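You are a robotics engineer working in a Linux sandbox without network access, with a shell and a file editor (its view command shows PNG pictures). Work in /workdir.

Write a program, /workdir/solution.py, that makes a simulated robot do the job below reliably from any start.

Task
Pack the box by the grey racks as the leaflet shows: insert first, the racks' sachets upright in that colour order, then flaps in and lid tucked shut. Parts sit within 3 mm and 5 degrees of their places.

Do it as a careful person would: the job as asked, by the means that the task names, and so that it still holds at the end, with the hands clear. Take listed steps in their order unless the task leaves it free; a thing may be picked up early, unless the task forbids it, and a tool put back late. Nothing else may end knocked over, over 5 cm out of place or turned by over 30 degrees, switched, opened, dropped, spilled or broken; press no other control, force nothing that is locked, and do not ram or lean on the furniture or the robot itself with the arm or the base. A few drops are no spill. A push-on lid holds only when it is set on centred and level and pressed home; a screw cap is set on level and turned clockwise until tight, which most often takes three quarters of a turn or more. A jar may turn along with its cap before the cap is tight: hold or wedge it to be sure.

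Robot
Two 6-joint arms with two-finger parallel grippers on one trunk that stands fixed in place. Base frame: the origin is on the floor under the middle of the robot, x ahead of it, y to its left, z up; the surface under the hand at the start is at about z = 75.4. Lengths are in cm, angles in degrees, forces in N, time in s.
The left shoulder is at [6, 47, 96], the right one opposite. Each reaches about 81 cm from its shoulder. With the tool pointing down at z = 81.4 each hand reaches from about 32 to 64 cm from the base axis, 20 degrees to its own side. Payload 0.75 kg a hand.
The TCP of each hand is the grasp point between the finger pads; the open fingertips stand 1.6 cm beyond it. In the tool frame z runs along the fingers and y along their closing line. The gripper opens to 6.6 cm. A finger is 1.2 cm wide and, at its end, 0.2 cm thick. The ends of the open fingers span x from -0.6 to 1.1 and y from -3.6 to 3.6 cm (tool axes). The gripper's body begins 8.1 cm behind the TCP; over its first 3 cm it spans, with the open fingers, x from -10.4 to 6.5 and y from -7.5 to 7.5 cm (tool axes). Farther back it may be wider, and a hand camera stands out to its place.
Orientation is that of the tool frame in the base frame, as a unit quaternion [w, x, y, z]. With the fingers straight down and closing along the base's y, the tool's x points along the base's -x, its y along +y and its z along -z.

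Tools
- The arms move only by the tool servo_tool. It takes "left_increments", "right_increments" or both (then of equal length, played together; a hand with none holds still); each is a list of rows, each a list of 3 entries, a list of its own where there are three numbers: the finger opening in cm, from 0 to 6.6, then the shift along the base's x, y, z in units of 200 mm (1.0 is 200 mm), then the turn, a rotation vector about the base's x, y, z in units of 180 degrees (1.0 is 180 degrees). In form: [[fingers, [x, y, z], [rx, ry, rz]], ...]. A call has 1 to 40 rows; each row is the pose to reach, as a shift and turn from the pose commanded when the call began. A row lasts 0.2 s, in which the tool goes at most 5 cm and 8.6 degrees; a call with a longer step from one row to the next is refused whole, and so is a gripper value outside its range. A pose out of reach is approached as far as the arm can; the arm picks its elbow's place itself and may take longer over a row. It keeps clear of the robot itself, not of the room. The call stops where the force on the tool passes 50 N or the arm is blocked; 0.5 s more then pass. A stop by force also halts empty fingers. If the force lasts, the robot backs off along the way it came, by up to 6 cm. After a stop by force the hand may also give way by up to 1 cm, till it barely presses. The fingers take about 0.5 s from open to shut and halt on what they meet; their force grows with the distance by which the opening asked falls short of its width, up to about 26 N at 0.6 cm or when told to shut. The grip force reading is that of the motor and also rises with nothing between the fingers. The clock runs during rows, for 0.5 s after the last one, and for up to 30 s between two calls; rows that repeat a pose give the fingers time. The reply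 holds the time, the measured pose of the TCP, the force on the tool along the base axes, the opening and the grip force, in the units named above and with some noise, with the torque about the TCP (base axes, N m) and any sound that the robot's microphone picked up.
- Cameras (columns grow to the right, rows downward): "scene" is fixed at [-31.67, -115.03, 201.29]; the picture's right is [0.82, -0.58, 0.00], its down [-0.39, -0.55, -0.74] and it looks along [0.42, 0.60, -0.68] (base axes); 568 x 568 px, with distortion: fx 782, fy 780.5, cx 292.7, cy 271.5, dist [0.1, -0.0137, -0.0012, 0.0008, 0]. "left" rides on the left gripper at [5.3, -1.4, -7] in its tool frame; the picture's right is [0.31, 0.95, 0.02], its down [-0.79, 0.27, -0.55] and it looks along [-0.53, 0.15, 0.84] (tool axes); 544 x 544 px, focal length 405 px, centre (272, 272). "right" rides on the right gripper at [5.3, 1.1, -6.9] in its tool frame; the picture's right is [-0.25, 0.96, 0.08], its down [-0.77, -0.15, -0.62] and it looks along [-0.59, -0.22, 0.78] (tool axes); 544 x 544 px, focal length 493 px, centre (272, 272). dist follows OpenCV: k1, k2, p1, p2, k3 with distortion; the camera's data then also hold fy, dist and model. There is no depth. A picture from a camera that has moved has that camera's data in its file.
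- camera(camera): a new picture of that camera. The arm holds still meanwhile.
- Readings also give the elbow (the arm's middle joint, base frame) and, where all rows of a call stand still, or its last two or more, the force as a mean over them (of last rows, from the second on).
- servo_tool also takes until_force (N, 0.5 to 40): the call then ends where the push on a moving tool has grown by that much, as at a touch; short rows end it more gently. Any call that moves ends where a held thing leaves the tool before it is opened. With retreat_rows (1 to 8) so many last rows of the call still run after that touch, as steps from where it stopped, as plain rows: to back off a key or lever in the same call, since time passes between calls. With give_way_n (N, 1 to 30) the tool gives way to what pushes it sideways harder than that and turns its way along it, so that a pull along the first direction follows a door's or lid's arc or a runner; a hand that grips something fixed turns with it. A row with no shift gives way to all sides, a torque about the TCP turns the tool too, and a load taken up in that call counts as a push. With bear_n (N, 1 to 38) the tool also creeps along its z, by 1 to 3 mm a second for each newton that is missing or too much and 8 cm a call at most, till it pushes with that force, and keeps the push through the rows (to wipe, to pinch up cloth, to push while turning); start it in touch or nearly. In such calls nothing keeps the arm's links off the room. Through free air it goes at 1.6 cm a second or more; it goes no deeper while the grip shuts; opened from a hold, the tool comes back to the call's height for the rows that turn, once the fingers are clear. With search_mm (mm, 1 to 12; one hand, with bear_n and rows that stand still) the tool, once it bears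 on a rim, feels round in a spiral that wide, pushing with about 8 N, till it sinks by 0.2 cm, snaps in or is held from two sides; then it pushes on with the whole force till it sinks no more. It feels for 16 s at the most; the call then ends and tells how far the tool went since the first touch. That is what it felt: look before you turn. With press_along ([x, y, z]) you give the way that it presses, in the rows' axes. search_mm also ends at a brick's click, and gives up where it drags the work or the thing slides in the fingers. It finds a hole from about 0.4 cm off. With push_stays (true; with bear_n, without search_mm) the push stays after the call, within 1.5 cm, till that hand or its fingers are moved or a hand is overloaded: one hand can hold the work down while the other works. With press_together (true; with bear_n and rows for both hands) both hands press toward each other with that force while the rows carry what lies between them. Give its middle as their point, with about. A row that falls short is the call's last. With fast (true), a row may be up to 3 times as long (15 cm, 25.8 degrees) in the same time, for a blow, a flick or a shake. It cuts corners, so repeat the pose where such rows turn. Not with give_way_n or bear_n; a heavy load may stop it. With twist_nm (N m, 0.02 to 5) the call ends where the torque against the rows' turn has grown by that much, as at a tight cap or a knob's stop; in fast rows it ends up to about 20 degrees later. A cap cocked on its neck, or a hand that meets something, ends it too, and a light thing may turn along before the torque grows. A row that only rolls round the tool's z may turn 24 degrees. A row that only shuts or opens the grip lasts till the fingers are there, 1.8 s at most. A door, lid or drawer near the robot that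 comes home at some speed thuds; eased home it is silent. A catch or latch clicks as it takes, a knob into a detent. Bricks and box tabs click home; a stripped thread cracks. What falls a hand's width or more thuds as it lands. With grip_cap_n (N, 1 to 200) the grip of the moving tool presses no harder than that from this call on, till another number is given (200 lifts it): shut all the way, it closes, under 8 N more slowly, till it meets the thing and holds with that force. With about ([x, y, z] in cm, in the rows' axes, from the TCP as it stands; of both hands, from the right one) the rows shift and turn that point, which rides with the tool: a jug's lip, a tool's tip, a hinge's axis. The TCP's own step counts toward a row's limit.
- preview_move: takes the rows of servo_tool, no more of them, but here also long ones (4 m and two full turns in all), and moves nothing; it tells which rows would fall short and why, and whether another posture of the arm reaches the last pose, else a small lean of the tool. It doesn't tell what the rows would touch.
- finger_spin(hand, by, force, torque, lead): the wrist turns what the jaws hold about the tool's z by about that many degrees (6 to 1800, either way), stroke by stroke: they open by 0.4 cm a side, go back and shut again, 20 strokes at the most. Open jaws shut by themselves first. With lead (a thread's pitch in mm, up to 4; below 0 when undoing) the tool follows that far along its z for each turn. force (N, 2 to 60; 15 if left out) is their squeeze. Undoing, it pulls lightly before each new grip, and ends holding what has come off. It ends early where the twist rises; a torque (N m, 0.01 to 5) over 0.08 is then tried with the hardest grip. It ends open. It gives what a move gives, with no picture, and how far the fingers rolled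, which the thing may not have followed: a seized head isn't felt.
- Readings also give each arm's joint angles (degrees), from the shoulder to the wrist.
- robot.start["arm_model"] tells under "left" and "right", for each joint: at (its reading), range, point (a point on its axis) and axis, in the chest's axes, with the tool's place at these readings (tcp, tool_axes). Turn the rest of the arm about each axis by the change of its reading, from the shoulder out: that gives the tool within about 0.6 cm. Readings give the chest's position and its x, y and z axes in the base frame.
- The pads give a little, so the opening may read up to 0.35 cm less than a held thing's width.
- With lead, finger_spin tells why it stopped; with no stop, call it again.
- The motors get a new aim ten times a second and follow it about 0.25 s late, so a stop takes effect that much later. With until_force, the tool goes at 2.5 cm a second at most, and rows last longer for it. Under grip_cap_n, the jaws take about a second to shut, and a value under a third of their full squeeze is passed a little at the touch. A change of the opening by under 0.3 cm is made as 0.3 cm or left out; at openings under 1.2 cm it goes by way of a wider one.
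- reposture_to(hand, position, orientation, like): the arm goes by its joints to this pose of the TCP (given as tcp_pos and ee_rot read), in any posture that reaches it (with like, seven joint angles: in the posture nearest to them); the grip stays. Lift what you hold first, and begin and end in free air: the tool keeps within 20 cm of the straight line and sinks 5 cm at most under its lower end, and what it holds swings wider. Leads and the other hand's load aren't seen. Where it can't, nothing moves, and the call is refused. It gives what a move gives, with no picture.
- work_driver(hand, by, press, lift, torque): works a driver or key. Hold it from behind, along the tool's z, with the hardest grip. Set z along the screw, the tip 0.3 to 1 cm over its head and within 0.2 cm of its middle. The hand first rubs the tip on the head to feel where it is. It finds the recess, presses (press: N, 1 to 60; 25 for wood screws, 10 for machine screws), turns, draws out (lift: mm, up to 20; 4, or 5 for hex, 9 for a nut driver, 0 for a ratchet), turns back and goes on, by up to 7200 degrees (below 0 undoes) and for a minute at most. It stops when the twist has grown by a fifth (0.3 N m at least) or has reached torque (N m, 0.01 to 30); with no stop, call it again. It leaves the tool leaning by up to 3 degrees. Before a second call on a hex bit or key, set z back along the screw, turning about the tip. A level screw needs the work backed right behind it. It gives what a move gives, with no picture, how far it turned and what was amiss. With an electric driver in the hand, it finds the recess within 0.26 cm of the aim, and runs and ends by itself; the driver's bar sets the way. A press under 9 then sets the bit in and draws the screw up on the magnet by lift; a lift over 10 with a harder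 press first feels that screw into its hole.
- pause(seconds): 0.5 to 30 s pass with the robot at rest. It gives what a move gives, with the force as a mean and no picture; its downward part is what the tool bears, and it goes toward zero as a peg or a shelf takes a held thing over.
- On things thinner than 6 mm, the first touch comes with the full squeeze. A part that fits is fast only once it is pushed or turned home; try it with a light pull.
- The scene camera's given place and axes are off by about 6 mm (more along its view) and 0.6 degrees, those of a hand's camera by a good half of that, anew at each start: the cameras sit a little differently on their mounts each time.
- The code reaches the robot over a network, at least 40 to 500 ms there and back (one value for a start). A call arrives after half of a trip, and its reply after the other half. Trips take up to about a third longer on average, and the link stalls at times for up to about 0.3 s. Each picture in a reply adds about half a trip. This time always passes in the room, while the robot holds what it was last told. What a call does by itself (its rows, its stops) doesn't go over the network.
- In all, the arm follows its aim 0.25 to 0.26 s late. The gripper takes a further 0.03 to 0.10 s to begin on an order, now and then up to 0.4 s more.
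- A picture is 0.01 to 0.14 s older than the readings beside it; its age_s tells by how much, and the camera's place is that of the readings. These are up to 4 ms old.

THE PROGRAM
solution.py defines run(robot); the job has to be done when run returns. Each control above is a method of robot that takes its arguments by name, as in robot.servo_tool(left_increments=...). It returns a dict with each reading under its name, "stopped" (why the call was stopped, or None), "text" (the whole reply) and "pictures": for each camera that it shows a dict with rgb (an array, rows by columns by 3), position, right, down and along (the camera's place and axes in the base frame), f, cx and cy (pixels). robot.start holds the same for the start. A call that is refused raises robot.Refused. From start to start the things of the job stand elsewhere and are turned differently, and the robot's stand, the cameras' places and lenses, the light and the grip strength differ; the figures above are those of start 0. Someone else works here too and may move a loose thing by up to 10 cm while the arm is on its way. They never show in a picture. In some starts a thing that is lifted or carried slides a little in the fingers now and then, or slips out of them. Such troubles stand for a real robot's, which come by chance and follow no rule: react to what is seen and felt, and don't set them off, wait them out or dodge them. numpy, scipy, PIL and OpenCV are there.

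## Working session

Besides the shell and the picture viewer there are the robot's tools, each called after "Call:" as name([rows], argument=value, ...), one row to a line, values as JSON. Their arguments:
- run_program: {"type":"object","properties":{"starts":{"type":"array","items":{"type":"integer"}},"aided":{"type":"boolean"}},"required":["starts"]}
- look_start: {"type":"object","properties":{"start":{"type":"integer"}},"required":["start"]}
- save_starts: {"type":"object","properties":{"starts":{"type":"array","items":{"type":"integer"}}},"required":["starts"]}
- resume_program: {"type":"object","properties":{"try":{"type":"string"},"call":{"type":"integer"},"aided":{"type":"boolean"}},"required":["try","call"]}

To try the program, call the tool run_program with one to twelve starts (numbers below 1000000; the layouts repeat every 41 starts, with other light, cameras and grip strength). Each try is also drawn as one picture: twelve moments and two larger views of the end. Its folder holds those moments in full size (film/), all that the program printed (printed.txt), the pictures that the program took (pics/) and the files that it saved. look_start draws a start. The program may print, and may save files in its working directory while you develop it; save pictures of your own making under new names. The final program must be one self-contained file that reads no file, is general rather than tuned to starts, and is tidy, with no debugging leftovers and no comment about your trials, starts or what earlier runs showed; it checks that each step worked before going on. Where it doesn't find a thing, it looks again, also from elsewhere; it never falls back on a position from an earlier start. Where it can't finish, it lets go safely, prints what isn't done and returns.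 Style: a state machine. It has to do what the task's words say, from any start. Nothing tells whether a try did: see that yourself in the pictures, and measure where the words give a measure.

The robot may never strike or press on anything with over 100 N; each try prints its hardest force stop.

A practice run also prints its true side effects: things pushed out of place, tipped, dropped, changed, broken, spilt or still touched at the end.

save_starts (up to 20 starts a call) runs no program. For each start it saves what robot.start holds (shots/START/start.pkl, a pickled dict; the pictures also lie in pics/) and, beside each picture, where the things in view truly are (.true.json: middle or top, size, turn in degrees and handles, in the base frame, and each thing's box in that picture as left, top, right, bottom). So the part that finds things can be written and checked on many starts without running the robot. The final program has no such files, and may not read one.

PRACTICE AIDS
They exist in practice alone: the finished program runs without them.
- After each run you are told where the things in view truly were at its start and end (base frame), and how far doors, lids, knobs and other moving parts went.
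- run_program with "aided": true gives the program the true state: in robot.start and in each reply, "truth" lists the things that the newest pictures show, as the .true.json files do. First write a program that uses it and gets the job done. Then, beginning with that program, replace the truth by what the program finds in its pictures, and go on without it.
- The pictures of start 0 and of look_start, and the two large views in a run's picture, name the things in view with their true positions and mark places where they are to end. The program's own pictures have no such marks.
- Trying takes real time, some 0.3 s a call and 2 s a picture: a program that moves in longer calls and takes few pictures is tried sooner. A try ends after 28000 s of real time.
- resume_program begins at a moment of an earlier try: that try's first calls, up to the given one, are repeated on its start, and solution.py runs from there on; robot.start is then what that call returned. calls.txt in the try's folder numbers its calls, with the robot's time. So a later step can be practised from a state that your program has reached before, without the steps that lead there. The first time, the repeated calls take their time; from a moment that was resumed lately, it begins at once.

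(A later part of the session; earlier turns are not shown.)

```bash
cd /workdir && cat dev/x_spread.py; cat runs/066_start242/notes.txt | head -80; cat dev/rec.py
```

```text
def _leans(job,tag):
    T=_true_sachets();note('  LEAN',tag,' '.join('%d:%.1f/%.2f'%(i,T[i][3],T[i][1]) for i in sorted(T)),_true_box()[2]['centre'][:2])
def _views(self,hand):
    scene=self.scene
    for y in (-6,0,6):
        scene.face(hand,scene.in_box(shift(0,y,6.2))[:3,3],[(d,yaw_of(scene.box),p) for p in range(-15,50,10) for d in (18,21)])
        picture=scene.look(hand);box=self.box_in(picture);self.sight_ribs(picture,box)
    _leans(self,'view')
def _x(self):
    scene,world=self.scene,self.world;k=world.scale;self.sachet=scene.sachets[9]
    ends=[self.seat(scene.sachets[i]) for i in (0,9)]
    (pitch,_),hand=min(((Planner(scene).pitch_for(h,*ends,scene.box),h) for h in HANDS[::-1]),key=lambda o:o[0][1])
    scene.park(OTHER[hand]);_views(self,hand)
    self.rig.grip(hand,0)
    scene.travel(hand,tips_at(ends[1]@shift(y=1),0,pitch,-5))
    for rib in range(8,-1,-1):
        mid=self.seat(scene.sachets[rib])@shift(y=-RIB_PITCH*k/2);T=_true_sachets()
        tops=[T[i][1]+2.95*np.radians(np.nan_to_num(T[i][3])) for i in (rib,rib+1)];enter=np.mean(tops)
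        note('  RIB',rib,'tops',np.array(tops))
        self.rig.settle(hand,tips_at(mid@shift(y=enter),0,pitch,-0.8),(0.5,0.1,0.3))
        self.rig.move(hand,tips_at(mid@shift(y=enter),0,pitch,0.45),speed=4)
        note('  down',apply(inv(mid)@world.hand(hand),FINGERTIPS))
        self.rig.move(hand,tips_at(mid@shift(y=0.05),0,pitch,0.45),speed=2)
        _,y,z=apply(inv(mid)@world.hand(hand),FINGERTIPS)
        th=0.23+0.43*(-z+0.49*np.sin(np.radians(pitch)))/np.cos(np.radians(pitch+11.5))
        w=2*(RIB_PITCH*k/2+0.22+y-th)
        scene.look(hand);_leans(self,'in')
        got=self.rig.grip(hand,max(w,0.3));_,y2,z2=apply(inv(mid)@world.hand(hand),FINGERTIPS)
        scene.look(hand);note('  y %.2f z %.2f w %.2f got %.2f y %.2f z %.2f  t %.2f %.2f'%(y,z,w,got,y2,z2,y2+got/2+th-RIB_PITCH*k/2,y2-got/2-th+RIB_PITCH*k/2));_leans(self,'open')
        self.rig.lift(hand,2.2,speed=5,rest=0);self.rig.grip(hand,0);_leans(self,'up')
    self.rig.lift(hand,4);_views(self,hand)
    self.rig.robot.pause(seconds=30);self.rig.robot.pause(seconds=30);scene.look(hand);_leans(self,'later')
    return 'done'
Job.check_flaps=_x
[0 0s] == check_flaps
[3 677s]   measure box right 0.91 203 [ 0.02  0.04 -0.02 -0.07  0.1   0.05] -> [37.97 -1.91 -4.5 ] z 75.21 k 0.996
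[3 677s]   ribs 0.84 55 [-0.13 -0.01 -0.   -0.01 -0.   -0.13]
[5 679s]   measure box right 0.87 242 [ 0.03  0.01  0.01  0.13 -0.02  0.12] -> [37.97 -1.91 -4.48] z 75.21 k 0.995
[5 679s]   ribs 0.00 0 [0. 0. 0. 0. 0. 0.]
[7 681s]   measure box right 0.87 215 [-0.01 -0.01  0.05 -0.02 -0.13 -0.07] -> [37.97 -1.91 -4.49] z 75.21 k 0.995
[7 681s]   ribs 0.00 0 [0. 0. 0. 0. 0. 0.]
[7 681s]   LEAN view 0:7.3/0.12 1:nan/0.08 2:-5.3/-0.16 3:5.8/0.13 4:nan/-0.01 5:-6.9/-0.15 6:-3.9/-0.10 7:3.9/0.06 8:8.4/0.13 9:4.8/-0.01 [37.7, -2.1]
[9 688s]   RIB 8 tops [0.56 0.24]
[10 690s]   settle r 0 [-0.1  -0.32 -0.02]
[11 692s]   settle r 1 [-0.08 -0.17  0.1 ]
[12 694s]   settle r 2 [-0.01 -0.1  -0.03]
[13 695s]   down [ 0.13  0.44 -0.37]
[15 696s]   LEAN in 0:7.3/0.12 1:nan/0.08 2:-5.3/-0.16 3:5.8/0.13 4:nan/-0.01 5:-6.9/-0.15 6:-3.9/-0.10 7:3.9/0.06 8:8.4/0.13 9:nan/-0.22 [37.7, -2.1]
[17 698s]   y 0.09 z -0.43 w 0.74 got 0.67 y 0.09 z -0.43  t 0.37 -0.18
[17 698s]   LEAN open 0:7.3/0.12 1:nan/0.08 2:-5.3/-0.16 3:5.8/0.13 4:nan/-0.01 5:-6.9/-0.15 6:-3.9/-0.10 7:3.9/0.06 8:8.4/0.13 9:-7.9/-0.22 [37.7, -2.2]
[19 701s]   LEAN up 0:7.3/0.12 1:nan/0.08 2:-5.3/-0.16 3:5.8/0.13 4:nan/-0.01 5:-6.9/-0.15 6:-3.9/-0.10 7:3.9/0.06 8:8.4/0.13 9:-6.8/-0.22 [37.7, -2.2]
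[19 701s]   RIB 7 tops [0.27 0.56]
[20 702s]   settle r 0 [ 0.09 -0.21 -0.03]
[21 704s]   settle r 1 [ 0.04 -0.04  0.01]
[22 705s]   down [-0.06  0.49 -0.31]
[24 707s]   LEAN in 0:6.8/0.12 1:nan/0.08 2:-5.3/-0.16 3:5.8/0.03 4:nan/-0.01 5:-7.4/-0.15 6:-4.4/-0.10 7:3.9/0.06 8:7.9/0.03 9:-7.4/-0.22 [37.7, -2.2]
[26 708s]   y 0.28 z -0.33 w 1.23 got 1.20 y 0.20 z -0.34  t 0.69 -0.28
[26 708s]   LEAN open 0:6.8/0.12 1:nan/-0.02 2:-5.3/-0.16 3:5.8/0.03 4:nan/-0.01 5:-7.4/-0.15 6:-4.4/-0.10 7:8.9/0.16 8:nan/-0.17 9:-6.9/-0.22 [37.7, -2.2]
[28 711s]   LEAN up 0:6.8/0.12 1:nan/-0.02 2:-5.3/-0.16 3:5.8/0.03 4:nan/-0.01 5:-7.3/-0.15 6:-4.4/-0.10 7:8.9/0.16 8:nan/-0.08 9:-6.8/-0.22 [37.7, -2.2]
[28 711s]   RIB 6 tops [-0.32  0.62]
[29 712s]   settle r 0 [ 0.07 -0.15 -0.12]
[30 714s]   settle r 1 [ 0.18 -0.09  0.36]
[31 716s]   settle r 2 [-0.06  0.02  0.06]
[32 717s]   down [-0.04  0.15 -0.32]
[34 718s]   LEAN in 0:6.8/0.12 1:nan/-0.02 2:-5.3/-0.16 3:5.8/0.03 4:nan/-0.01 5:-7.4/-0.15 6:-2.4/-0.10 7:10.7/0.16 8:nan/-0.07 9:-7.4/-0.22 [37.7, -2.2]
[36 720s]   y 0.13 z -0.42 w 0.84 got 0.79 y 0.07 z -0.55  t 0.40 -0.26
[36 720s]   LEAN open 0:6.8/0.12 1:nan/-0.02 2:-5.3/-0.16 3:5.8/0.03 4:nan/-0.01 5:-7.4/-0.15 6:4.9/0.10 7:nan/0.06 8:nan/-0.17 9:-7.4/-0.22 [37.7, -2.2]
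[38 723s]   LEAN up 0:6.8/0.12 1:nan/-0.02 2:-5.3/-0.16 3:5.8/0.03 4:nan/-0.01 5:-7.4/-0.15 6:nan/0.00 7:7.9/0.16 8:nan/-0.07 9:-7.4/-0.22 [37.7, -2.2]
[38 723s]   RIB 5 tops [-0.53  0.  ]
[39 724s]   settle r 0 [ 0.03 -0.12  0.11]
[40 726s]   settle r 1 [-0.07 -0.08 -0.06]
[41 727s]   down [-0.09 -0.07 -0.25]
[43 728s]   LEAN in 0:6.8/0.12 1:nan/-0.02 2:-5.3/-0.16 3:5.8/0.03 4:nan/-0.01 5:-4.4/-0.05 6:nan/0.01 7:8.4/0.06 8:nan/-0.07 9:-7.4/-0.22 [37.7, -2.2]
[45 730s]   y 0.08 z -0.44 w 0.71 got 0.65 y 0.07 z -0.52  t 0.34 -0.20
[45 730s]   LEAN open 0:6.8/0.22 1:nan/0.08 2:-5.3/-0.06 3:5.8/0.13 4:nan/0.09 5:nan/0.15 6:nan/0.21 7:8.4/0.16 8:nan/-0.07 9:-7.4/-0.12 [37.7, -2.2]
[47 733s]   LEAN up 0:6.8/0.22 1:nan/0.07 2:-5.3/-0.06 3:5.8/0.12 4:nan/0.08 5:nan/0.04 6:7.4/0.20 7:8.4/0.16 8:nan/-0.08 9:-6.9/-0.12 [37.7, -2.2]
[47 733s]   RIB 4 tops [0.08 0.04]
[48 734s]   settle r 0 [ 0.03 -0.18  0.01]
[49 736s]   settle r 1 [-0.11 -0.11  0.12]
[50 737s]   down [-0.07 -0.19 -0.82]
[52 738s]   LEAN in 0:6.8/0.22 1:nan/0.07 2:-5.3/-0.06 3:5.8/0.12 4:0.0/0.08 5:-6.3/-0.05 6:6.4/0.10 7:8.4/0.16 8:nan/-0.08 9:-6.9/-0.12 [37.7, -2.2]
[54 740s]   y 0.15 z -0.52 w 0.77 got 0.79 y 0.41 z -0.29  t 0.79 0.03
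[54 740s]   LEAN open 0:6.8/0.22 1:nan/0.07 2:-5.3/-0.06 3:5.8/0.12 4:6.3/0.18 5:-6.3/-0.05 6:6.4/0.10 7:8.4/0.16 8:nan/-0.08 9:-6.9/-0.12 [37.7, -2.2]
[56 743s]   LEAN up 0:6.8/0.22 1:nan/0.07 2:-5.3/-0.06 3:5.8/0.12 4:5.8/0.18 5:-6.3/-0.05 6:6.9/0.10 7:8.4/0.16 8:nan/-0.08 9:-6.9/-0.12 [37.7, -2.2]
[56 743s]   RIB 3 tops [0.42 0.48]
[57 745s]   settle r 0 [ 0.07 -0.18 -0.15]
[58 746s]   settle r 1 [ 0.   -0.08  0.19]
[59 748s]   down [ 0.01  0.32 -0.48]
[61 749s]   LEAN in 0:6.8/0.22 1:nan/0.07 2:-5.3/-0.06 3:5.8/0.12 4:nan/-0.02 5:-6.3/-0.05 6:6.9/0.10 7:8.4/0.16 8:nan/-0.08 9:-6.9/-0.12 [37.7, -2.2]
[63 750s]   y 0.23 z -0.44 w 1.01 got 1.01 y 0.19 z -0.44  t 0.64 -0.26
[63 750s]   LEAN open 0:6.8/0.22 1:nan/0.07 2:-4.8/-0.06 3:8.4/0.22 4:-9.8/-0.22 5:-6.3/-0.05 6:6.9/0.10 7:8.4/0.16 8:nan/-0.08 9:-6.9/-0.12 [37.7, -2.2]
[65 753s]   LEAN up 0:6.8/0.22 1:nan/0.07 2:-5.3/-0.06 3:6.9/0.22 4:-7.8/-0.12 5:-6.3/-0.05 6:6.9/0.10 7:8.4/0.16 8:nan/-0.08 9:-6.9/-0.12 [37.7, -2.2]
[65 753s]   RIB 2 tops [-0.34  0.57]
[66 755s]   settle r 0 [-0.21 -0.02 -0.2 ]
[67 756s]   down [-0.1   0.22 -0.21]
[69 757s]   LEAN in 0:7.8/0.12 1:nan/0.08 2:8.9/0.15 3:9.9/0.13 4:-8.8/-0.22 5:-4.4/-0.05 6:5.9/0.00 7:8.4/0.16 8:nan/-0.09 9:-7.4/-0.22 [37.7, -2.2]
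[71 759s]   y 0.02 z -0.56 w 0.47 got 0.41 y 0.02 z -0.59  t 0.24 -0.19
[71 759s]   LEAN open 0:7.8/0.12 1:nan/0.08 2:8.9/0.15 3:nan/0.03 4:-8.3/-0.22 5:-4.9/-0.15 6:5.9/0.00 7:8.4/0.16 8:nan/-0.09 9:-7.4/-0.22 [37.8, -2.2]
[73 762s]   LEAN up 0:8.3/0.12 1:nan/0.09 2:9.4/0.15 3:0.4/-0.06 4:-7.8/-0.22 5:-4.4/-0.15 6:5.9/0.10 7:8.9/0.16 8:nan/-0.09 9:-7.4/-0.22 [37.8, -2.2]
[73 762s]   RIB 1 tops [0.09 0.63]
[74 763s]   settle r 0 [ 0.   -0.29 -0.2 ]
[75 765s]   settle r 1 [ 0.07 -0.12  0.21]
[76 766s]   settle r 2 [-0.06 -0.03 -0.01]
[77 768s]   down [-0.01  0.46 -0.29]
[79 769s]   LEAN in 0:8.3/0.12 1:nan/0.09 2:9.0/0.15 3:0.4/-0.06 4:-7.8/-0.22 5:-4.4/-0.15 6:5.9/0.00 7:8.9/0.16 8:nan/-0.08 9:-7.4/-0.22 [37.8, -2.2]
[81 771s]   y 0.37 z -0.36 w 1.37 got 1.39 y 0.37 z -0.36  t 0.97 -0.23
[81 771s]   LEAN open 0:8.3/0.12 1:9.9/0.19 2:nan/-0.15 3:0.4/-0.06 4:-7.8/-0.21 5:-4.5/-0.15 6:5.9/0.00 7:8.9/0.16 8:nan/-0.08 9:-6.9/-0.22 [37.8, -2.2]
[83 774s]   LEAN up 0:8.3/0.12 1:8.9/0.19 2:nan/-0.05 3:0.4/-0.06 4:-7.8/-0.21 5:-4.5/-0.15 6:5.9/0.00 7:8.9/0.16 8:nan/-0.08 9:-6.9/-0.22 [37.8, -2.2]
[83 774s]   RIB 0 tops [0.55 0.65]
[84 776s]   settle r 0 [ 0.12 -0.35 -0.37]
[85 777s]   settle r 1 [ 0.01 -0.33  0.19]
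[86 779s]   settle r 2 [-0.02  0.06  0.03]
[87 780s]   down [-0.07  0.69 -0.37]
[89 782s]   LEAN in 0:8.3/0.12 1:nan/-0.11 2:nan/-0.05 3:0.4/-0.06 4:-7.8/-0.21 5:-4.5/-0.15 6:5.9/0.00 7:8.9/0.16 8:nan/-0.08 9:-6.9/-0.22 [37.8, -2.2]


# ---- development recorder
import pickle as _pickle, traceback as _tb, time as _time
class _Rec:
    def __init__(s, robot):
        s._r = robot; s.start = robot.start; s.Refused = robot.Refused; s.log = [('start', {}, robot.start)]; s.lines = []; s.t = 0
    def __getattr__(s, name):
        def call(**kw):
            try: r = getattr(s._r, name)(**kw)
            except s.Refused as e:
                s.log.append((name, kw, {'refused': str(e)})); note('REFUSED', e); raise
            s.log.append((name, kw, r)); s.t = r.get('time_s', s.t)
            if r.get('stopped'): note('STOPPED', r['stopped'])
            odd = [l for l in r.get('text', '').split('\n') if not l.startswith(('left_', 'right_', 'time_s', 'chest', 'taken', 'left joints', 'right joints', 'truth'))]
            if odd: note('TEXT', *odd)
            return r
        return call
_REC = None
def note(*a):
    with np.printoptions(precision=2, suppress=True, linewidth=200):
        _REC.lines.append('[%d %.0fs] ' % (len(_REC.log) - 1, _REC.t) + ' '.join('%.2f' % x if isinstance(x, float) else str(x) for x in a))
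def true_things(name, r=None):
    r = r or next(r for _, _, r in _REC.log[::-1] if r.get('truth'))
    return [t for t in r.get('truth', []) if t['name'].endswith(name)]
_measure = World.measure
def _m(self, name, picture, *a, **k):
    f = _measure(self, name, picture, *a, **k)
    note('  measure', name, picture.hand, *((float(f.support), f.count, f.change) if f else ('FAIL',)), '->', self.x[self.part[name]], 'z', float(self.table), 'k %.3f' % self.scale)
    if f: mark(picture, f.pose, a[0])
    return f
World.measure = _m
import io as _io, base64 as _b64, zlib as _zl
_c = [[x, 0, z] for x, z in ((-SACHET_X, 0), (SACHET_X, 0), (SACHET_X, -5.9), (-SACHET_X, -5.9))]
_SACH = Shape([[_c[i], _c[(i + 1) % 4]] for i in range(4)], step=.3)
def mark(picture, T, shape=_SACH):
    r = next(r for _, k, r in _REC.log[::-1] if k.get('camera') == picture.hand)
    r.setdefault('marks', []).append(picture.outline(shape, T)[1])
def compare(job, name, T):
    rs = [r for _, _, r in _REC.log[::-1] if r.get('truth')]
    if not rs: return
    b = next(t for r in rs for t in true_things('variety box', r)); k = b['size'][0] / 14
    B = pose((0, 0, b['yaw'] + 90), b['centre']) @ shift(z=-3.3 * k)
    mine = apply(inv(job.scene.box), T[:3, 3]); c = [apply(inv(B), t['centre']) for t in true_things(name, rs[0])]
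    note('  CMP', name, 'mine', mine, 'true-mine', min(c, key=lambda c: norm(c - mine)) - mine if c else None)
def _last(name):
    return next((t for _, _, r in _REC.log[::-1] if r.get('truth') for t in true_things(name, r)), None)
def _true_box():
    b = _last('variety box')
    if b: k = b['size'][0] / 14; return pose((0, 0, b['yaw'] + 90), b['centre']) @ shift(z=-3.3 * k), k, b
def _true_sachets():
    B, k, b = _true_box(); out = {}; iy = apply(inv(B), _last('insert')['centre'])[1]
    for t in true_things('sachet'):
        c = apply(inv(B), t['corners']); m = apply(inv(B), t['centre']); i = int(round(4.5 - m[1] / RIB_PITCH / k))
        if 0 <= i < 10 and abs(m[0]) < 2 and m[2] >= out.get(i, [0] * 3)[2]:
            out[i] = m[0], m[1] - iy - (4.5 - i) * RIB_PITCH * k, m[2], np.degrees(np.arctan(np.linalg.lstsq(np.c_[c[:, [2, 0]], np.ones(4)], c[:, 1], rcond=None)[0][0])) if np.abs(c[:, 2] - m[2]).min() > 2.3 else np.nan
    return out
def sachets(job):
    if _true_box(): note('  SACHETS', ' '.join('%d(%.2f %.2f %.0f)' % (i, s[0], s[1], s[3]) for i, s in sorted(_true_sachets().items())), 'ins', apply(inv(_true_box()[0]), _last('insert')['centre']))
def trace(job, tag):
    if not _true_box(): return
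    b = _true_box()[2]; s = job.sachet; T = _true_sachets()
    if job.grip is not None: job._g = job.grip
    note('  TRACE', tag, 'ctl', difference(job.seat(s), job.world.hand(job.hand) @ job._g)[:3], 'roll %.0f' % np.degrees(job.world.hand(job.hand)[2, 1]), 'true', np.array(T.get(s.slot, ())), 'prev', np.array(T.get(s.slot - 1, [0] * 4))[[1, 3]], b['centre'], b['yaw'], b['tilt'])
def hang(job):
    if not _true_box(): return
    B, k, _ = _true_box(); M = inv(job.scene.box) @ job.held()
    a = min((apply(inv(B @ M), t['corners'] + [t['centre']]) for t in true_things('sachet')), key=lambda a: norm(a[4] + [0, 0, 3]))
    note('  HANG', a[4] + [0, 0, 2.95 * k], 'bot', a[a[:, 2] < -4.4, 1], 'top', a[a[:, 2] > -1.4, 1])
_TOP = Shape([[_c[0], _c[1]]], step=1.2)
def top_note(job, s, *q):
    t = _true_sachets().get(s.slot, [np.nan] * 4) if _true_box() else [np.nan] * 4
    note('  TOP', s.slot, np.array(s.offset), 'q', np.array(q), 'true', np.array(t), 'ins', job.scene.insert_in_box[:2, 3])
def tell(job, hand):
    if not _true_box(): return
    B, k, b = _true_box(); w = job.rig.arms[hand].width / 2; now = lambda n: (_last(n) or {}).get('now')
    note('  TELL', hand[0], apply(inv(B) @ job.world.hand(hand), [.76, -SIDE[hand] * w, 1.6]) / k, 'lid', now('lid'), 'b', 100 - now('tuck flap'), 'w', 2 * w, 'G', _REC.log[-1][2][hand + '_grip_force'], 'lean %.0f' % np.degrees(SIDE[hand] * np.arctan2(*(inv(B) @ job.world.hand(hand))[[2, 0], 1] * [1, SIDE[hand]])), b['centre'], b['yaw'], b['tilt'], _REC.log[-1][2].get('heard') or '', 'flaps', now('left dust flap'), now('right dust flap'))
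def truly(job):
    if _true_box(): note('  TRUE lid', _last('lid')['now'], 'b', 100 - _last('tuck flap')['now'])
def _safe(f):
    def g(*a, **k):
        try: f(*a, **k)
        except Exception as e: _REC.lines.append('[0 0s] DEVERR %s %r' % (f.__name__, e))
    return g
for _n in 'note mark compare sachets trace hang top_note tell truly'.split(): globals()[_n] = _safe(globals()[_n])
class _P(_pickle.Pickler):
    def persistent_id(s, o):
        if o is _REC: return '_REC'
        if isinstance(o, type) and globals().get(o.__name__) is o and o is not Rotation: return o.__name__
class _U(_pickle.Unpickler):
    def persistent_load(s, n): return globals().get(n, n)
    def load(s):
        job = super().load(); sc = job.scene
        if hasattr(sc, 'shapes'):
            new = Scene(job.rig); sc.evidence = new.evidence; sc.farther = 0; sc.angles = dict(new.angles, lid=sc.lid)
            sc.stage = {'EMPTY_BOX': 'empty', 'OPEN_BOX': 'open', 'BOX_AND_LID': 'folded', 'BOX_BODY': 'lowered'}[sc.shapes['box']]; del sc.shapes
            for x in sc.sachets: x.status = x.status.replace('lost', 'set')
        return job
_SNAPS = {}
def snapshot(job, state):
    f = _io.BytesIO(); _P(f).dump(job); _SNAPS[len(_REC.log) - 1] = (state, f.getvalue())
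    if state != 'next_step': note('==', state, *([job.sachet.slot, job.sachet.hand] if job.sachet else []))
_RESUME = None
def _resume(robot):
    _, state, blob = min(_RESUME, key=lambda m: norm(m[0] - np.r_[robot.start['left_joint angles'], robot.start['right_joint angles']]))
    job = _U(_io.BytesIO(_zl.decompress(_b64.b64decode(blob)))).load(); job.run(state)
_run = _resume if _RESUME else run
def run(robot):
    global _REC
    _REC = _Rec(robot); t0 = _time.time(); c0 = _time.process_time()
    try: _run(_REC)
    except BaseException:
        note(_tb.format_exc()); print(_tb.format_exc()[-300:])
    finally:
        note('real', _time.time() - t0, 'cpu', _time.process_time() - c0)
        if not getattr(robot, 'replay', False) is True:
            _pickle.dump(_REC.log, open('log.pkl', 'wb')); _pickle.dump(_SNAPS, open('snaps.pkl', 'wb')); open('notes.txt', 'w').write('\n'.join(_REC.lines) + '\n')
```

```bash
cd /workdir && cat src/60_scene.py
```

```text
# ---------------------------------------------------------------- the scene

@dataclass
class Sighting:
    """A pose as a camera saw it, so that it gains from all that is learnt of the arm later."""
    hand: str
    joints: np.ndarray
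    seen: np.ndarray


@dataclass(eq=False)
class Sachet:
    hand: str
    hue: float
    sighting: Sighting
    rack_slot: int
    colour: str = None
    slot: int = None
    status: str = "racked"        # then "held", "set" and "packed", or "lost"
    offset: tuple = (0.0, 0.0)    # of its top edge from where it belongs, along and across the slot
    retaken: int = 0


OCTAHEDRON = 1.25 * np.vstack([np.eye(3), -np.eye(3)])


class Scene:
    """Knows where everything is, looks at it and takes the hands safely past it."""

    def __init__(self, rig):
        self.rig, self.world = rig, rig.world
        self.racks, self.sachets, self.known = {}, [], set()
        self.leaflet = self.insert_in_box = None
        self.loads = {hand: np.zeros((0, 4)) for hand in HANDS}
        self.farther = 0        # views are varied by this distance after trouble
        self.stage = "empty"    # of the box; then "open", "folded" and "lowered"
        self.angles = {"lid": LID_OPEN, "left": FLAP_OPEN, "right": FLAP_OPEN}
        self.evidence = {part: 1.5 * np.exp(-np.square(OPEN_ANGLES - angle) / 8) for part, angle in self.angles.items()}

    @property
    def box(self):
        return self.world.thing("box")

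    def filled(self):
        return sum(sachet.status in ("set", "packed") for sachet in self.sachets)

    def shape(self, name):
        if name == "insert":
            return INSERT
        if self.stage == "lowered":
            return COVERED_BOX
        parts = hinged_parts(*self.angles.values())
        return box_shape(parts[:1] if self.stage == "folded" else parts, self.stage == "empty", self.filled())

    def in_box(self, T):
        return self.box @ scaled(T, self.world.scale)

    def where(self, sighting, height=0.0):
        """A sighting as an upright pose at this nominal height."""
        T = self.world.unview(sighting, sighting.seen)
        return pose((0, 0, yaw_of(T)), (*T[:2, 3], self.world.table + height * self.world.scale))

    def top_of(self, sachet):
        return self.where(sachet.sighting, RACK_FLOOR + SACHET_HEIGHT)

    def leaflet_foot(self):
        """The leaflet's pose and its own scale, which follows from its standing on the table."""
        eye, T = self.world.camera(self.leaflet)[:3, 3], self.world.unview(self.leaflet, self.leaflet.seen)
        stretch = (eye[2] - self.world.table) / (eye[2] - T[2, 3])
        return pose((0, 0, yaw_of(T)), eye + stretch * (T[:3, 3] - eye)), stretch * self.world.scale

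    # -- what is in the way

    def leaflet_block(self):
        foot, scale = self.leaflet_foot()
        return block(foot @ rot_y(LEAFLET_LEAN), (0, -LEAFLET_Y * scale, 0), (4, LEAFLET_Y * scale, LEAFLET_TOP * scale))

    def part_blocks(self, headroom=0.0):
        """The racks and the parts that stand outside the box, with room above them for the fingers if wanted."""
        blocks = [block(self.where(rack), (-4, -7.8, 0), (4, 7.8, 3)) for rack in self.racks.values()]
        half = 1.3 if headroom else 0.3
        blocks += [block(self.top_of(sachet), (-4.7, -half, -6), (4.7, half, headroom))
                   for sachet in self.sachets if sachet.status == "racked"]
        if "insert" in self.known:
            blocks.append(block(self.world.thing("insert"), (-5, -6.8, 0), (5, 6.8, 2.8 + headroom)))
        return blocks

    def hand_blocks(self, hand):
        return [block(shift(*ball[:3]), (0, 0, 0), (0, 0, 0), ball[3] + 1)
                for ball in placed(self.world.hand(hand), self.balls(hand))]

    def obstacles(self, hand):
        scale, table = self.world.scale, block(shift(z=self.world.table), (0, -90, -9), (90, 90, 0))
        blocks = self.part_blocks() + self.hand_blocks(OTHER[hand]) + [table]
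        if self.leaflet:
            blocks.append(self.leaflet_block())
        if "box" in self.known:
            blocks += [block(self.box, scale * np.array([-5.3, -8.2, 0]), scale * np.array([5.3, 8.2, 8.8])),
                       lid_block(self.box, scale, self.angles["lid"])]
        else:
            blocks.append(block(shift(z=self.world.table), (28, -20, 0), (70, 25, 18)))
        return blocks

    def balls(self, hand):
        return np.vstack([hand_balls(self.rig.arms[hand].width), self.loads[hand]])

    def travel(self, hand, goal, *then, **how):
        """Take a hand to the goal by the clearest of several ways, then straight through further poses."""
        self.rig.bend_wrist(hand)
        here, arm, balls, blocks = self.world.hand(hand), self.rig.arms[hand], self.balls(hand), self.obstacles(hand)
        pitch = -np.degrees(np.arcsin((here[2, 0] + goal[2, 0]) / 2))
        yaw = np.mean([wrap(yaw_of(T) + 50 * SIDE[hand]) for T in (here, goal)]) - 50 * SIDE[hand]
        middle = shift(*(here[:3, 3] + goal[:3, 3]) / 2) @ pointing(yaw, pitch)
        routes = [[middle, goal]]
        for rise, back in itertools.product((0, 4, 9, 15), (0, 6, 12)):
            top = max(here[2, 3], goal[2, 3]) + rise
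            first, half, last = (moved(T, (0, 0, top - T[2, 3])) for T in (here, middle, goal))
            near = min(here[0, 3], goal[0, 3]) - back / 2
            routes += [[first, moved(half, (-back, 0, 0)), last, goal],
                       [first, *(moved(T, (near - T[0, 3], 0, 0)) for T in (first, half, last)), last, goal]]

        def cost(route):
            way = along([here] + route)
            room = clearance(np.array([placed(T, balls) for T in way]), blocks)
            lifted = (route[0][2, 3] - max(here[2, 3], goal[2, 3])).clip(0) * bool(len(self.loads[hand]))
            return lack(room, 1.6).sum() + 0.03 * len(way) + 0.12 * lifted + 10 * lack(min(map(arm.slack_in_reach, way)), 0.7)

        for route in sorted(routes, key=cost)[:4]:
            swept = np.vstack([placed(T, balls) for T in along([here] + route)])
            clear = cost(route) < 50 and clearance(swept, self.hand_blocks(OTHER[hand])) > -1.5
            if clear and self.rig.path(hand, route, 16) is not None:
                if cost(route) > 3: note('  TIGHT travel', hand, float(cost(route)))  #D
                return self.rig.move(hand, *route, *then, **how)
        raise Trouble(f"the {hand} hand finds no way")

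    def park(self, hand):
        y = self.where(self.racks[hand])[1, 3] + SIDE[hand] * 8
        self.travel(hand, shift(25, y, 104) @ pointing(0, 0), opening=None if len(self.loads[hand]) else 6.6)

    # -- looking

    def aimed(self, hand, target, distance, heading, pitch):
        """The tool pose whose camera sees the target between the fingers, along this heading."""
        mount, midline = self.rig.arms[hand].mount, lattice(0.9, 0, np.arange(1.6, -3, -0.1))
        eye, (_, down, ahead) = mount[:3, 3], apply(inv(mount), midline).T
        ray = unit(midline[np.argmax(down > -0.13 * ahead)] - eye)
        x, y, _ = apply(pointing(0, pitch), ray)
        turn = pointing(heading - np.degrees(np.arctan2(y, x)), pitch)
        return shift(*target - apply(turn, eye + distance * ray)) @ turn

    def face(self, hand, target, views, avoid=()):
        """Take the first of the views (distance, heading, pitch) that has room and is within reach."""
        blocks, arm = self.obstacles(hand) + list(avoid), self.rig.arms[hand]
        poses = [self.aimed(hand, target, distance + self.farther, *turns) for distance, *turns in views]
        costs = [lack(clearance(placed(T, hand_balls(6.6)), blocks), 2) + lack(arm.slack_in_reach(T), 2) + 0.02 * i
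                 for i, T in enumerate(poses)]
        for i in np.argsort(costs):
            joints = self.world.joints_for(hand, poses[i], arm.joints) if costs[i] < 2.5 else None
            if joints is not None and abs(joints[Arm.WRIST_BEND]) > 14:
                return self.travel(hand, poses[i], opening=6.6)
        raise Trouble(f"the {hand} hand has no room for a view")

    def look(self, hand):
        return self.past_other_hand(self.rig.look(hand))

    def past_other_hand(self, picture):
        other = OTHER[picture.hand]
        balls = placed(inv(self.world.camera(picture)) @ self.world.hand(other), hand_balls(self.rig.arms[other].width))
        return picture.without(*(ball[:3] + ball[3] * OCTAHEDRON for ball in balls if ball[2] > 2 * ball[3]))

    def follow_hinges(self, picture):
        """Follow the angles of the open lid and flaps over the last few pictures: once pushed, they stay bent back."""
        expected, _, cov = self.world.expect("box", picture)
        fit = fit_shape(picture, self.shape("box"), expected, cov)
        for (part, evidence), outlines in zip(self.evidence.items(), OPEN_PARTS):
            supports = [edge_support(picture, outline, fit.pose) for outline in outlines]
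            if fit.support > 0.55 and supports[evidence.argmax()]:
                evidence[:] = 0.7 * evidence + supports
            if abs(OPEN_ANGLES[evidence.argmax()] - self.angles[part]) > 3:
                self.angles[part] = OPEN_ANGLES[evidence.argmax()]
                if part == 'lid' or self.stage != 'folded': note('  HINGE', part, self.angles[part])  #D

    def spot(self, name, picture, reach=0.0, turn=40):
        """Learn a thing's place from a picture, searching within reach if it has moved. Gives the shape that fits."""
        world, known_box = self.world, name == "box" and name in self.known
        if known_box and self.stage != "lowered":
            self.follow_hinges(picture)
        shape = self.shape(name)
        if known_box and world.measure(name, picture, shape, 0.74 if reach else 0.6):
            return shape
        if known_box and self.stage != "lowered" and world.measure(name, picture, BARE_BOX, 0.74):
            return BARE_BOX
        if not reach:
            return None
        fit, quality = search_shape(picture, shape, world.view(picture, world.thing(name)),
                                    (reach, reach, 0, 0, 0, turn), PAST_INSERT if name == "insert" else None)
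        note('  search', name, float(quality))  #D
        if quality < 0.66:
            return None
        if name not in self.known or not world.measure(name, picture, shape, fit.support - 0.06, (3, 2, 1.2), fit.pose):
            world.put(name, world.unview(picture, fit.pose), 3)
            if name in self.known and not world.measure(name, picture, shape, 0.66, (3, 2, 1.2), fit.pose):
                return None
        return shape

    def locate(self, name, hand, distance=27, heading=0, pitch=-5):
        """Look at the box or the insert until it is where it was expected, in the middle of the picture."""
        height, misses = 7 if name == "box" else 1.5, 0
        for _ in range(6):
            before = self.world.thing(name)
            aside = [(0, 0), (0, 0), (0, 8), (0, -8), (-8, 0), (8, 0)][misses]
            views = itertools.product(distance + 7 * bool(misses) + np.array([0, 4, -3, 8]),
                                      heading - SIDE[hand] * np.array([0, 25, 50]), pitch + np.array([0, 10, 20, 30]))
            self.face(hand, before[:3, 3] + (*aside, height), views)
            if not self.spot(name, self.look(hand), 12):
                misses += 1
            elif norm(gap(before, self.world.thing(name))[0]) < 2.5 and not misses:
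                return self.world.thing(name)
            else:
                misses = 0
        raise Trouble(f"the {name} can't be seen")

    def find_rack(self, hand, guess, slots=range(5)):
        """Look round a guess for a rack with sachets in these slots, until it is seen whole between the fingers."""
        for x, y in ((0, 0), (0, 9), (0, -9), (8, 0), (-7, 0), (7, 10), (7, -10)):
            place, spans = np.array([guess[0] + x, guess[1] + y, self.world.table]), (15, 12, 0, 0, 0, 45)
            self.travel(hand, shift(*place + (-12, 0, 31)) @ pointing(0, -8), opening=6.6)
            for looks in range(4):
                picture = self.look(hand)
                if "box" in self.known:
                    picture.cover(apply(self.world.view(picture, self.box), BARE_BOX.points))
                seen, quality = search_rack(picture, self.world.view(picture, shift(*place)), spans, slots)
                before, place = place, self.where(Sighting(hand, picture.joints, seen))[:3, 3]
                note('  rack', hand, float(quality), place)  #D
                if quality < 0.55 or norm(place[:2] - guess[:2]) > 22:
                    break
                if looks and quality > 0.68 and norm(place - before) < 1.6:
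                    self.racks[hand] = Sighting(hand, picture.joints, seen)
                    return place
                spans = (6, 7, 0, 0, 0, 45)
                self.face(hand, place + (0, 0, 4), itertools.product((34, 38), (0, -SIDE[hand] * 20), (-8, 4, 16)))
        raise Trouble(f"the {hand} rack can't be found")

    def find(self, name, hands, guess):
        """Search for the box or the insert round a guess until two pictures agree."""
        world, turn = self.world, 180 if name == "box" else 90
        for aside, hand in itertools.product(((0, 0), (-6, 0), (6, 0), (0, 8), (0, -8)), hands):
            world.put(name, shift(*guess + (*aside, 0)), 3)
            self.park(OTHER[hand])
            for distance in (36, 30, 33):
                before = world.thing(name)
                views = itertools.product((distance, distance + 5), (0, -SIDE[hand] * 30), (-5, 8, 20))
                self.face(hand, before[:3, 3] + (0, 0, 5 if name == "box" else 1), views)
                if not self.spot(name, self.look(hand), 12, turn):
                    break
                by, turned = gap(before, world.thing(name))
                if distance != 36 and norm(by) < 2 and abs(wrap(turned[2], 2 * turn)) < 8:
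                    self.known.add(name)
                    return hand
        raise Trouble(f"the {name} can't be found")

    def rack_views(self, hand, slots=range(5)):
        """The sachets that one view of a rack after the other shows, at a slant so that their faces are seen."""
        for heading, pitch in ((55, 5), (70, 12), (40, 15)):
            rack = self.where(self.racks[hand])
            views = itertools.product((29, 33), yaw_of(rack) + SIDE[hand] * heading * np.array([-1, -0.7, 1]), [pitch])
            self.face(hand, rack[:3, 3] + (0, 0, 4), views)
            picture, found = self.look(hand), []
            seen, quality = search_rack(picture, self.world.view(picture, rack), (1.8, 1.2, 0, 0, 0, 5), slots)
            note('  rack', hand, float(quality), difference(self.world.view(picture, rack), seen))  #D
            if quality < 0.5:
                continue
            self.racks[hand] = Sighting(hand, picture.joints, seen)
            for slot, out in enumerate((0.5, 0, 0, 0, -0.5)):
                seat, spans = seen @ rack_seat(slot) @ shift(y=out), (2.7, 1.1 + abs(out), 0, 0, 0, 8)
                T, quality = max((search_sachet(picture, hue, seat, spans) for hue in HUES.values()), key=lambda m: m[1])
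                hue, _ = hue_at(picture, apply(T, SACHET_BORDER))
                note('  sachet', hand, slot, float(quality), float(hue)); mark(picture, T)  #D
                if quality > 0.25:
                    found.append(Sachet(hand, hue, Sighting(hand, picture.joints, T), slot))
            yield found

    def find_sachets(self, hand):
        for found in self.rack_views(hand):
            if len(found) == 5:
                return found
        raise Trouble(f"the {hand} rack doesn't show five sachets")

    def find_in_rack(self, wanted):
        """Look over a rack anew, in case it or its sachets have moved. Tells whether the wanted sachet is in it."""
        hand = wanted.hand
        sachets = [s for s in self.sachets if s.hand == hand and s.status == "racked" and s is not wanted] + [wanted]
        slots = [sachet.rack_slot for sachet in sachets]
        with suppress(Trouble):
            self.find_rack(hand, self.where(self.racks[hand])[:3, 3], slots)
        for found in self.rack_views(hand, slots):
            for sachet in sachets:
                alike = [seen for seen in found if same_colour(seen.hue, sachet.hue)]
                if alike:
                    seen = min(alike, key=lambda seen: abs(seen.rack_slot - sachet.rack_slot))
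                    found.remove(seen)
                    sachet.sighting, sachet.rack_slot = seen.sighting, seen.rack_slot
            if alike:
                return True
        return False

    def view_leaflet(self, foot, point, heading, pitch):
        views = [(distance, heading, pitch) for distance in (38, 34, 42)]
        self.face("right", apply(foot, on_leaflet(point * [0.8, 1] - [0, 5])), views)
        return self.look("right")

    def read_leaflet(self):
        """The colour order, from the icons in the corners of the leaflet's steps 3 to 7."""
        icons = np.array([[(1 - step % 4) * LEAFLET_CELL + 1.15, LEAFLET_ROWS[step // 4] - 1] for step in range(2, 7)])
        window, world = lattice(np.arange(-0.9, 1, 0.07), np.arange(-0.9, 1, 0.07), 0)[:, :2], self.world
        guess = shift(*self.where(self.racks["right"])[:3, 3] + (10, -10, 0))
        for aside, heading, pitch in ((0, 0, 35), (5, -10, 40), (-5, 10, 30), (0, -20, 35), (10, 0, 42), (-10, 0, 28)):
            picture, hues = self.view_leaflet(guess @ shift(y=aside), icons.mean(0), heading, pitch), {}
            fit, quality = search_shape(picture, LEAFLET, world.view(picture, guess), (7, 12, 3, 0, 0, 12), PAST_LEAFLET)
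            note('  leaflet', float(quality)); mark(picture, fit.pose, LEAFLET)  #D
            if quality < 0.62:
                continue
            self.leaflet = Sighting("right", picture.joints, fit.pose)
            for looks_left in (3, 2, 1, 0):
                for i, icon in enumerate(icons):
                    points = apply(fit.pose, on_leaflet(icon + window))
                    if fit.support > 0.62 and picture.shows(picture.project(points)).all():
                        hues.setdefault(i, icon_hue(picture, points))
                hidden = [icon for i, icon in enumerate(icons) if i not in hues]
                if not hidden or not looks_left:
                    break
                picture = self.view_leaflet(self.leaflet_foot()[0], hidden[0], heading, pitch)
                expected = world.view(picture, world.unview(self.leaflet, self.leaflet.seen))
                fit, _ = search_shape(picture, LEAFLET, expected, (0, 3, 3, 0, 0, 0), tries=3)
                note('  leaflet again', float(fit.support)); mark(picture, fit.pose, LEAFLET)  #D
            if not hidden:
                hues = [hues[i] for i in range(5)]
                order = name_colours(hues, 1)
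                note('  icons', np.array(hues))  #D
                if all(same_colour(hue, HUES[name]) for hue, name in zip(hues, order)):
                    return order
        raise Trouble("the leaflet can't be read")
```

```bash
cd /workdir && cat dev/ed.py; grep -n "TROUBLE" runs/064_start243/notes.txt | head; grep -n -B12 -A14 "TROUBLE" runs/064_start243/notes.txt | sed -n 1,60p | cut -c1-170
```

```text
def sub(f,a,b):
    f=_f(f);s=open(f).read();assert s.count(a)==1,(f,a,s.count(a));open(f,'w').write(s.replace(a,b))
def cut(f,a,z,b):
    f=_f(f);s=open(f).read();assert s.count(a)==1,(f,a,s.count(a));i=s.index(a);j=s.index(z,i) if z else len(s);open(f,'w').write(s[:i]+b+s[j:])
def _f(f):
    import glob;return glob.glob('/workdir/src/%d_*.py'%f)[0] if isinstance(f,int) else '/workdir/'+f
384:[407 674s] TROUBLE the purple sachet isn't where it was
398:[421 698s] TROUBLE the purple sachet isn't where it was
412:[435 720s] TROUBLE the purple sachet isn't where it was
426:[449 743s] TROUBLE the purple sachet isn't where it was
440:[463 766s] TROUBLE the purple sachet isn't where it was
454:[477 789s] TROUBLE the purple sachet isn't where it was
372-[396 656s] == place_box 8 left
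373-[396 656s] == take_sachet 9 right
374-[399 664s]   sight 0.23 [ 0.   -0.08  0.    0.    0.    1.  ]
375-[401 667s]   rack right 0.75 [ 36.16 -13.17  75.1 ]
376-[403 670s]   rack right 0.78 [ 34.31 -11.97  75.1 ]
377-[405 672s]   rack right 0.75 [ 34.31 -11.97  75.1 ]
378-[407 674s]   rack right 0.79 [ 1.8 -0.6  0.   0.  -0.  -0. ]
379-[407 674s]   sachet right 0 0.51 -85.74
380-[407 674s]   sachet right 1 0.23 -91.44
381-[407 674s]   sachet right 2 0.00 -150.59
382-[407 674s]   sachet right 3 0.00 -144.20
383-[407 674s]   sachet right 4 0.00 -141.58
384:[407 674s] TROUBLE the purple sachet isn't where it was
385-[407 674s] == recover 9 right
386-[412 683s]   measure box left 0.89 351 [ 0.05  0.   -0.01  0.05  0.03 -0.11] -> [40.01  5.9  19.31] z 75.10 k 1.029
387-[413 687s] == place_box 9 right
388-[413 687s] == take_sachet 9 right
389-[415 689s]   sight 0.22 [ 0.08  0.08 -0.    0.   -0.   -1.  ]
390-[417 692s]   rack right 0.73 [ 36.22 -13.43  75.1 ]
391-[419 695s]   rack right 0.78 [ 35.6  -12.83  75.1 ]
392-[421 698s]   rack right 0.79 [ 0.6 -0.6  0.  -0.   0.   5. ]
393-[421 698s]   sachet right 0 0.53 -85.34
394-[421 698s]   sachet right 1 0.18 -91.53
395-[421 698s]   sachet right 2 0.00 -148.13
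396-[421 698s]   sachet right 3 0.00 -140.93
397-[421 698s]   sachet right 4 0.00 -148.99
398:[421 698s] TROUBLE the purple sachet isn't where it was
399-[421 698s] == recover 9 right
400-[426 706s]   measure box left 0.88 363 [ 0.01  0.05 -0.01  0.12  0.05  0.02] -> [40.02  5.93 19.33] z 75.10 k 1.029
401-[427 710s] == place_box 9 right
402-[427 710s] == take_sachet 9 right
403-[429 712s]   sight 0.21 [ 0.    0.08  0.   -0.    0.    1.  ]
404-[431 715s]   rack right 0.71 [ 35.83 -13.06  75.1 ]
405-[433 718s]   rack right 0.78 [ 35.83 -13.06  75.1 ]
406-[435 720s]   rack right 0.81 [ 0.  -0.6  0.  -0.  -0.   0. ]
407-[435 720s]   sachet right 0 0.51 -84.83
408-[435 720s]   sachet right 1 0.20 -89.38
409-[435 720s]   sachet right 2 0.00 -146.07
410-[435 720s]   sachet right 3 0.00 -140.31
411-[435 720s]   sachet right 4 0.00 -138.64
412:[435 720s] TROUBLE the purple sachet isn't where it was
413-[435 720s] == recover 9 right
414-[440 729s]   measure box left 0.88 342 [-0.03  0.   -0.02  0.09  0.02  0.09] -> [40.    5.91 19.42] z 75.11 k 1.029
415-[441 732s] == place_box 9 right
416-[441 732s] == take_sachet 9 right
417-[443 735s]   sight 0.23 [-0.    0.08  0.    0.    0.   -1.  ]
418-[445 738s]   rack right 0.73 [ 36.18 -13.    75.11]
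419-[447 741s]   rack right 0.79 [ 35.57 -13.    75.11]
420-[449 743s]   rack right 0.82 [-0.6 -1.2 -0.   0.   0.   5. ]
421-[449 743s]   sachet right 0 0.48 -85.88
422-[449 743s]   sachet right 1 0.00 -142.47
423-[449 743s]   sachet right 2 0.00 -142.06
424-[449 743s]   sachet right 3 0.00 -142.15
425-[449 743s]   sachet right 4 0.00 -148.06
426:[449 743s] TROUBLE the purple sachet isn't where it was
427-[449 743s] == recover 9 right
428-[454 752s]   measure box left 0.88 349 [-0.03  0.01 -0.02  0.09  0.05  0.  ] -> [40.    5.89 19.42] z 75.11 k 1.029
429-[455 756s] == place_box 9 right
430-[455 756s] == take_sachet 9 right
431-[457 758s]   sight 0.23 [ 0.07  0.1  -0.   -0.    0.   -3.  ]
```

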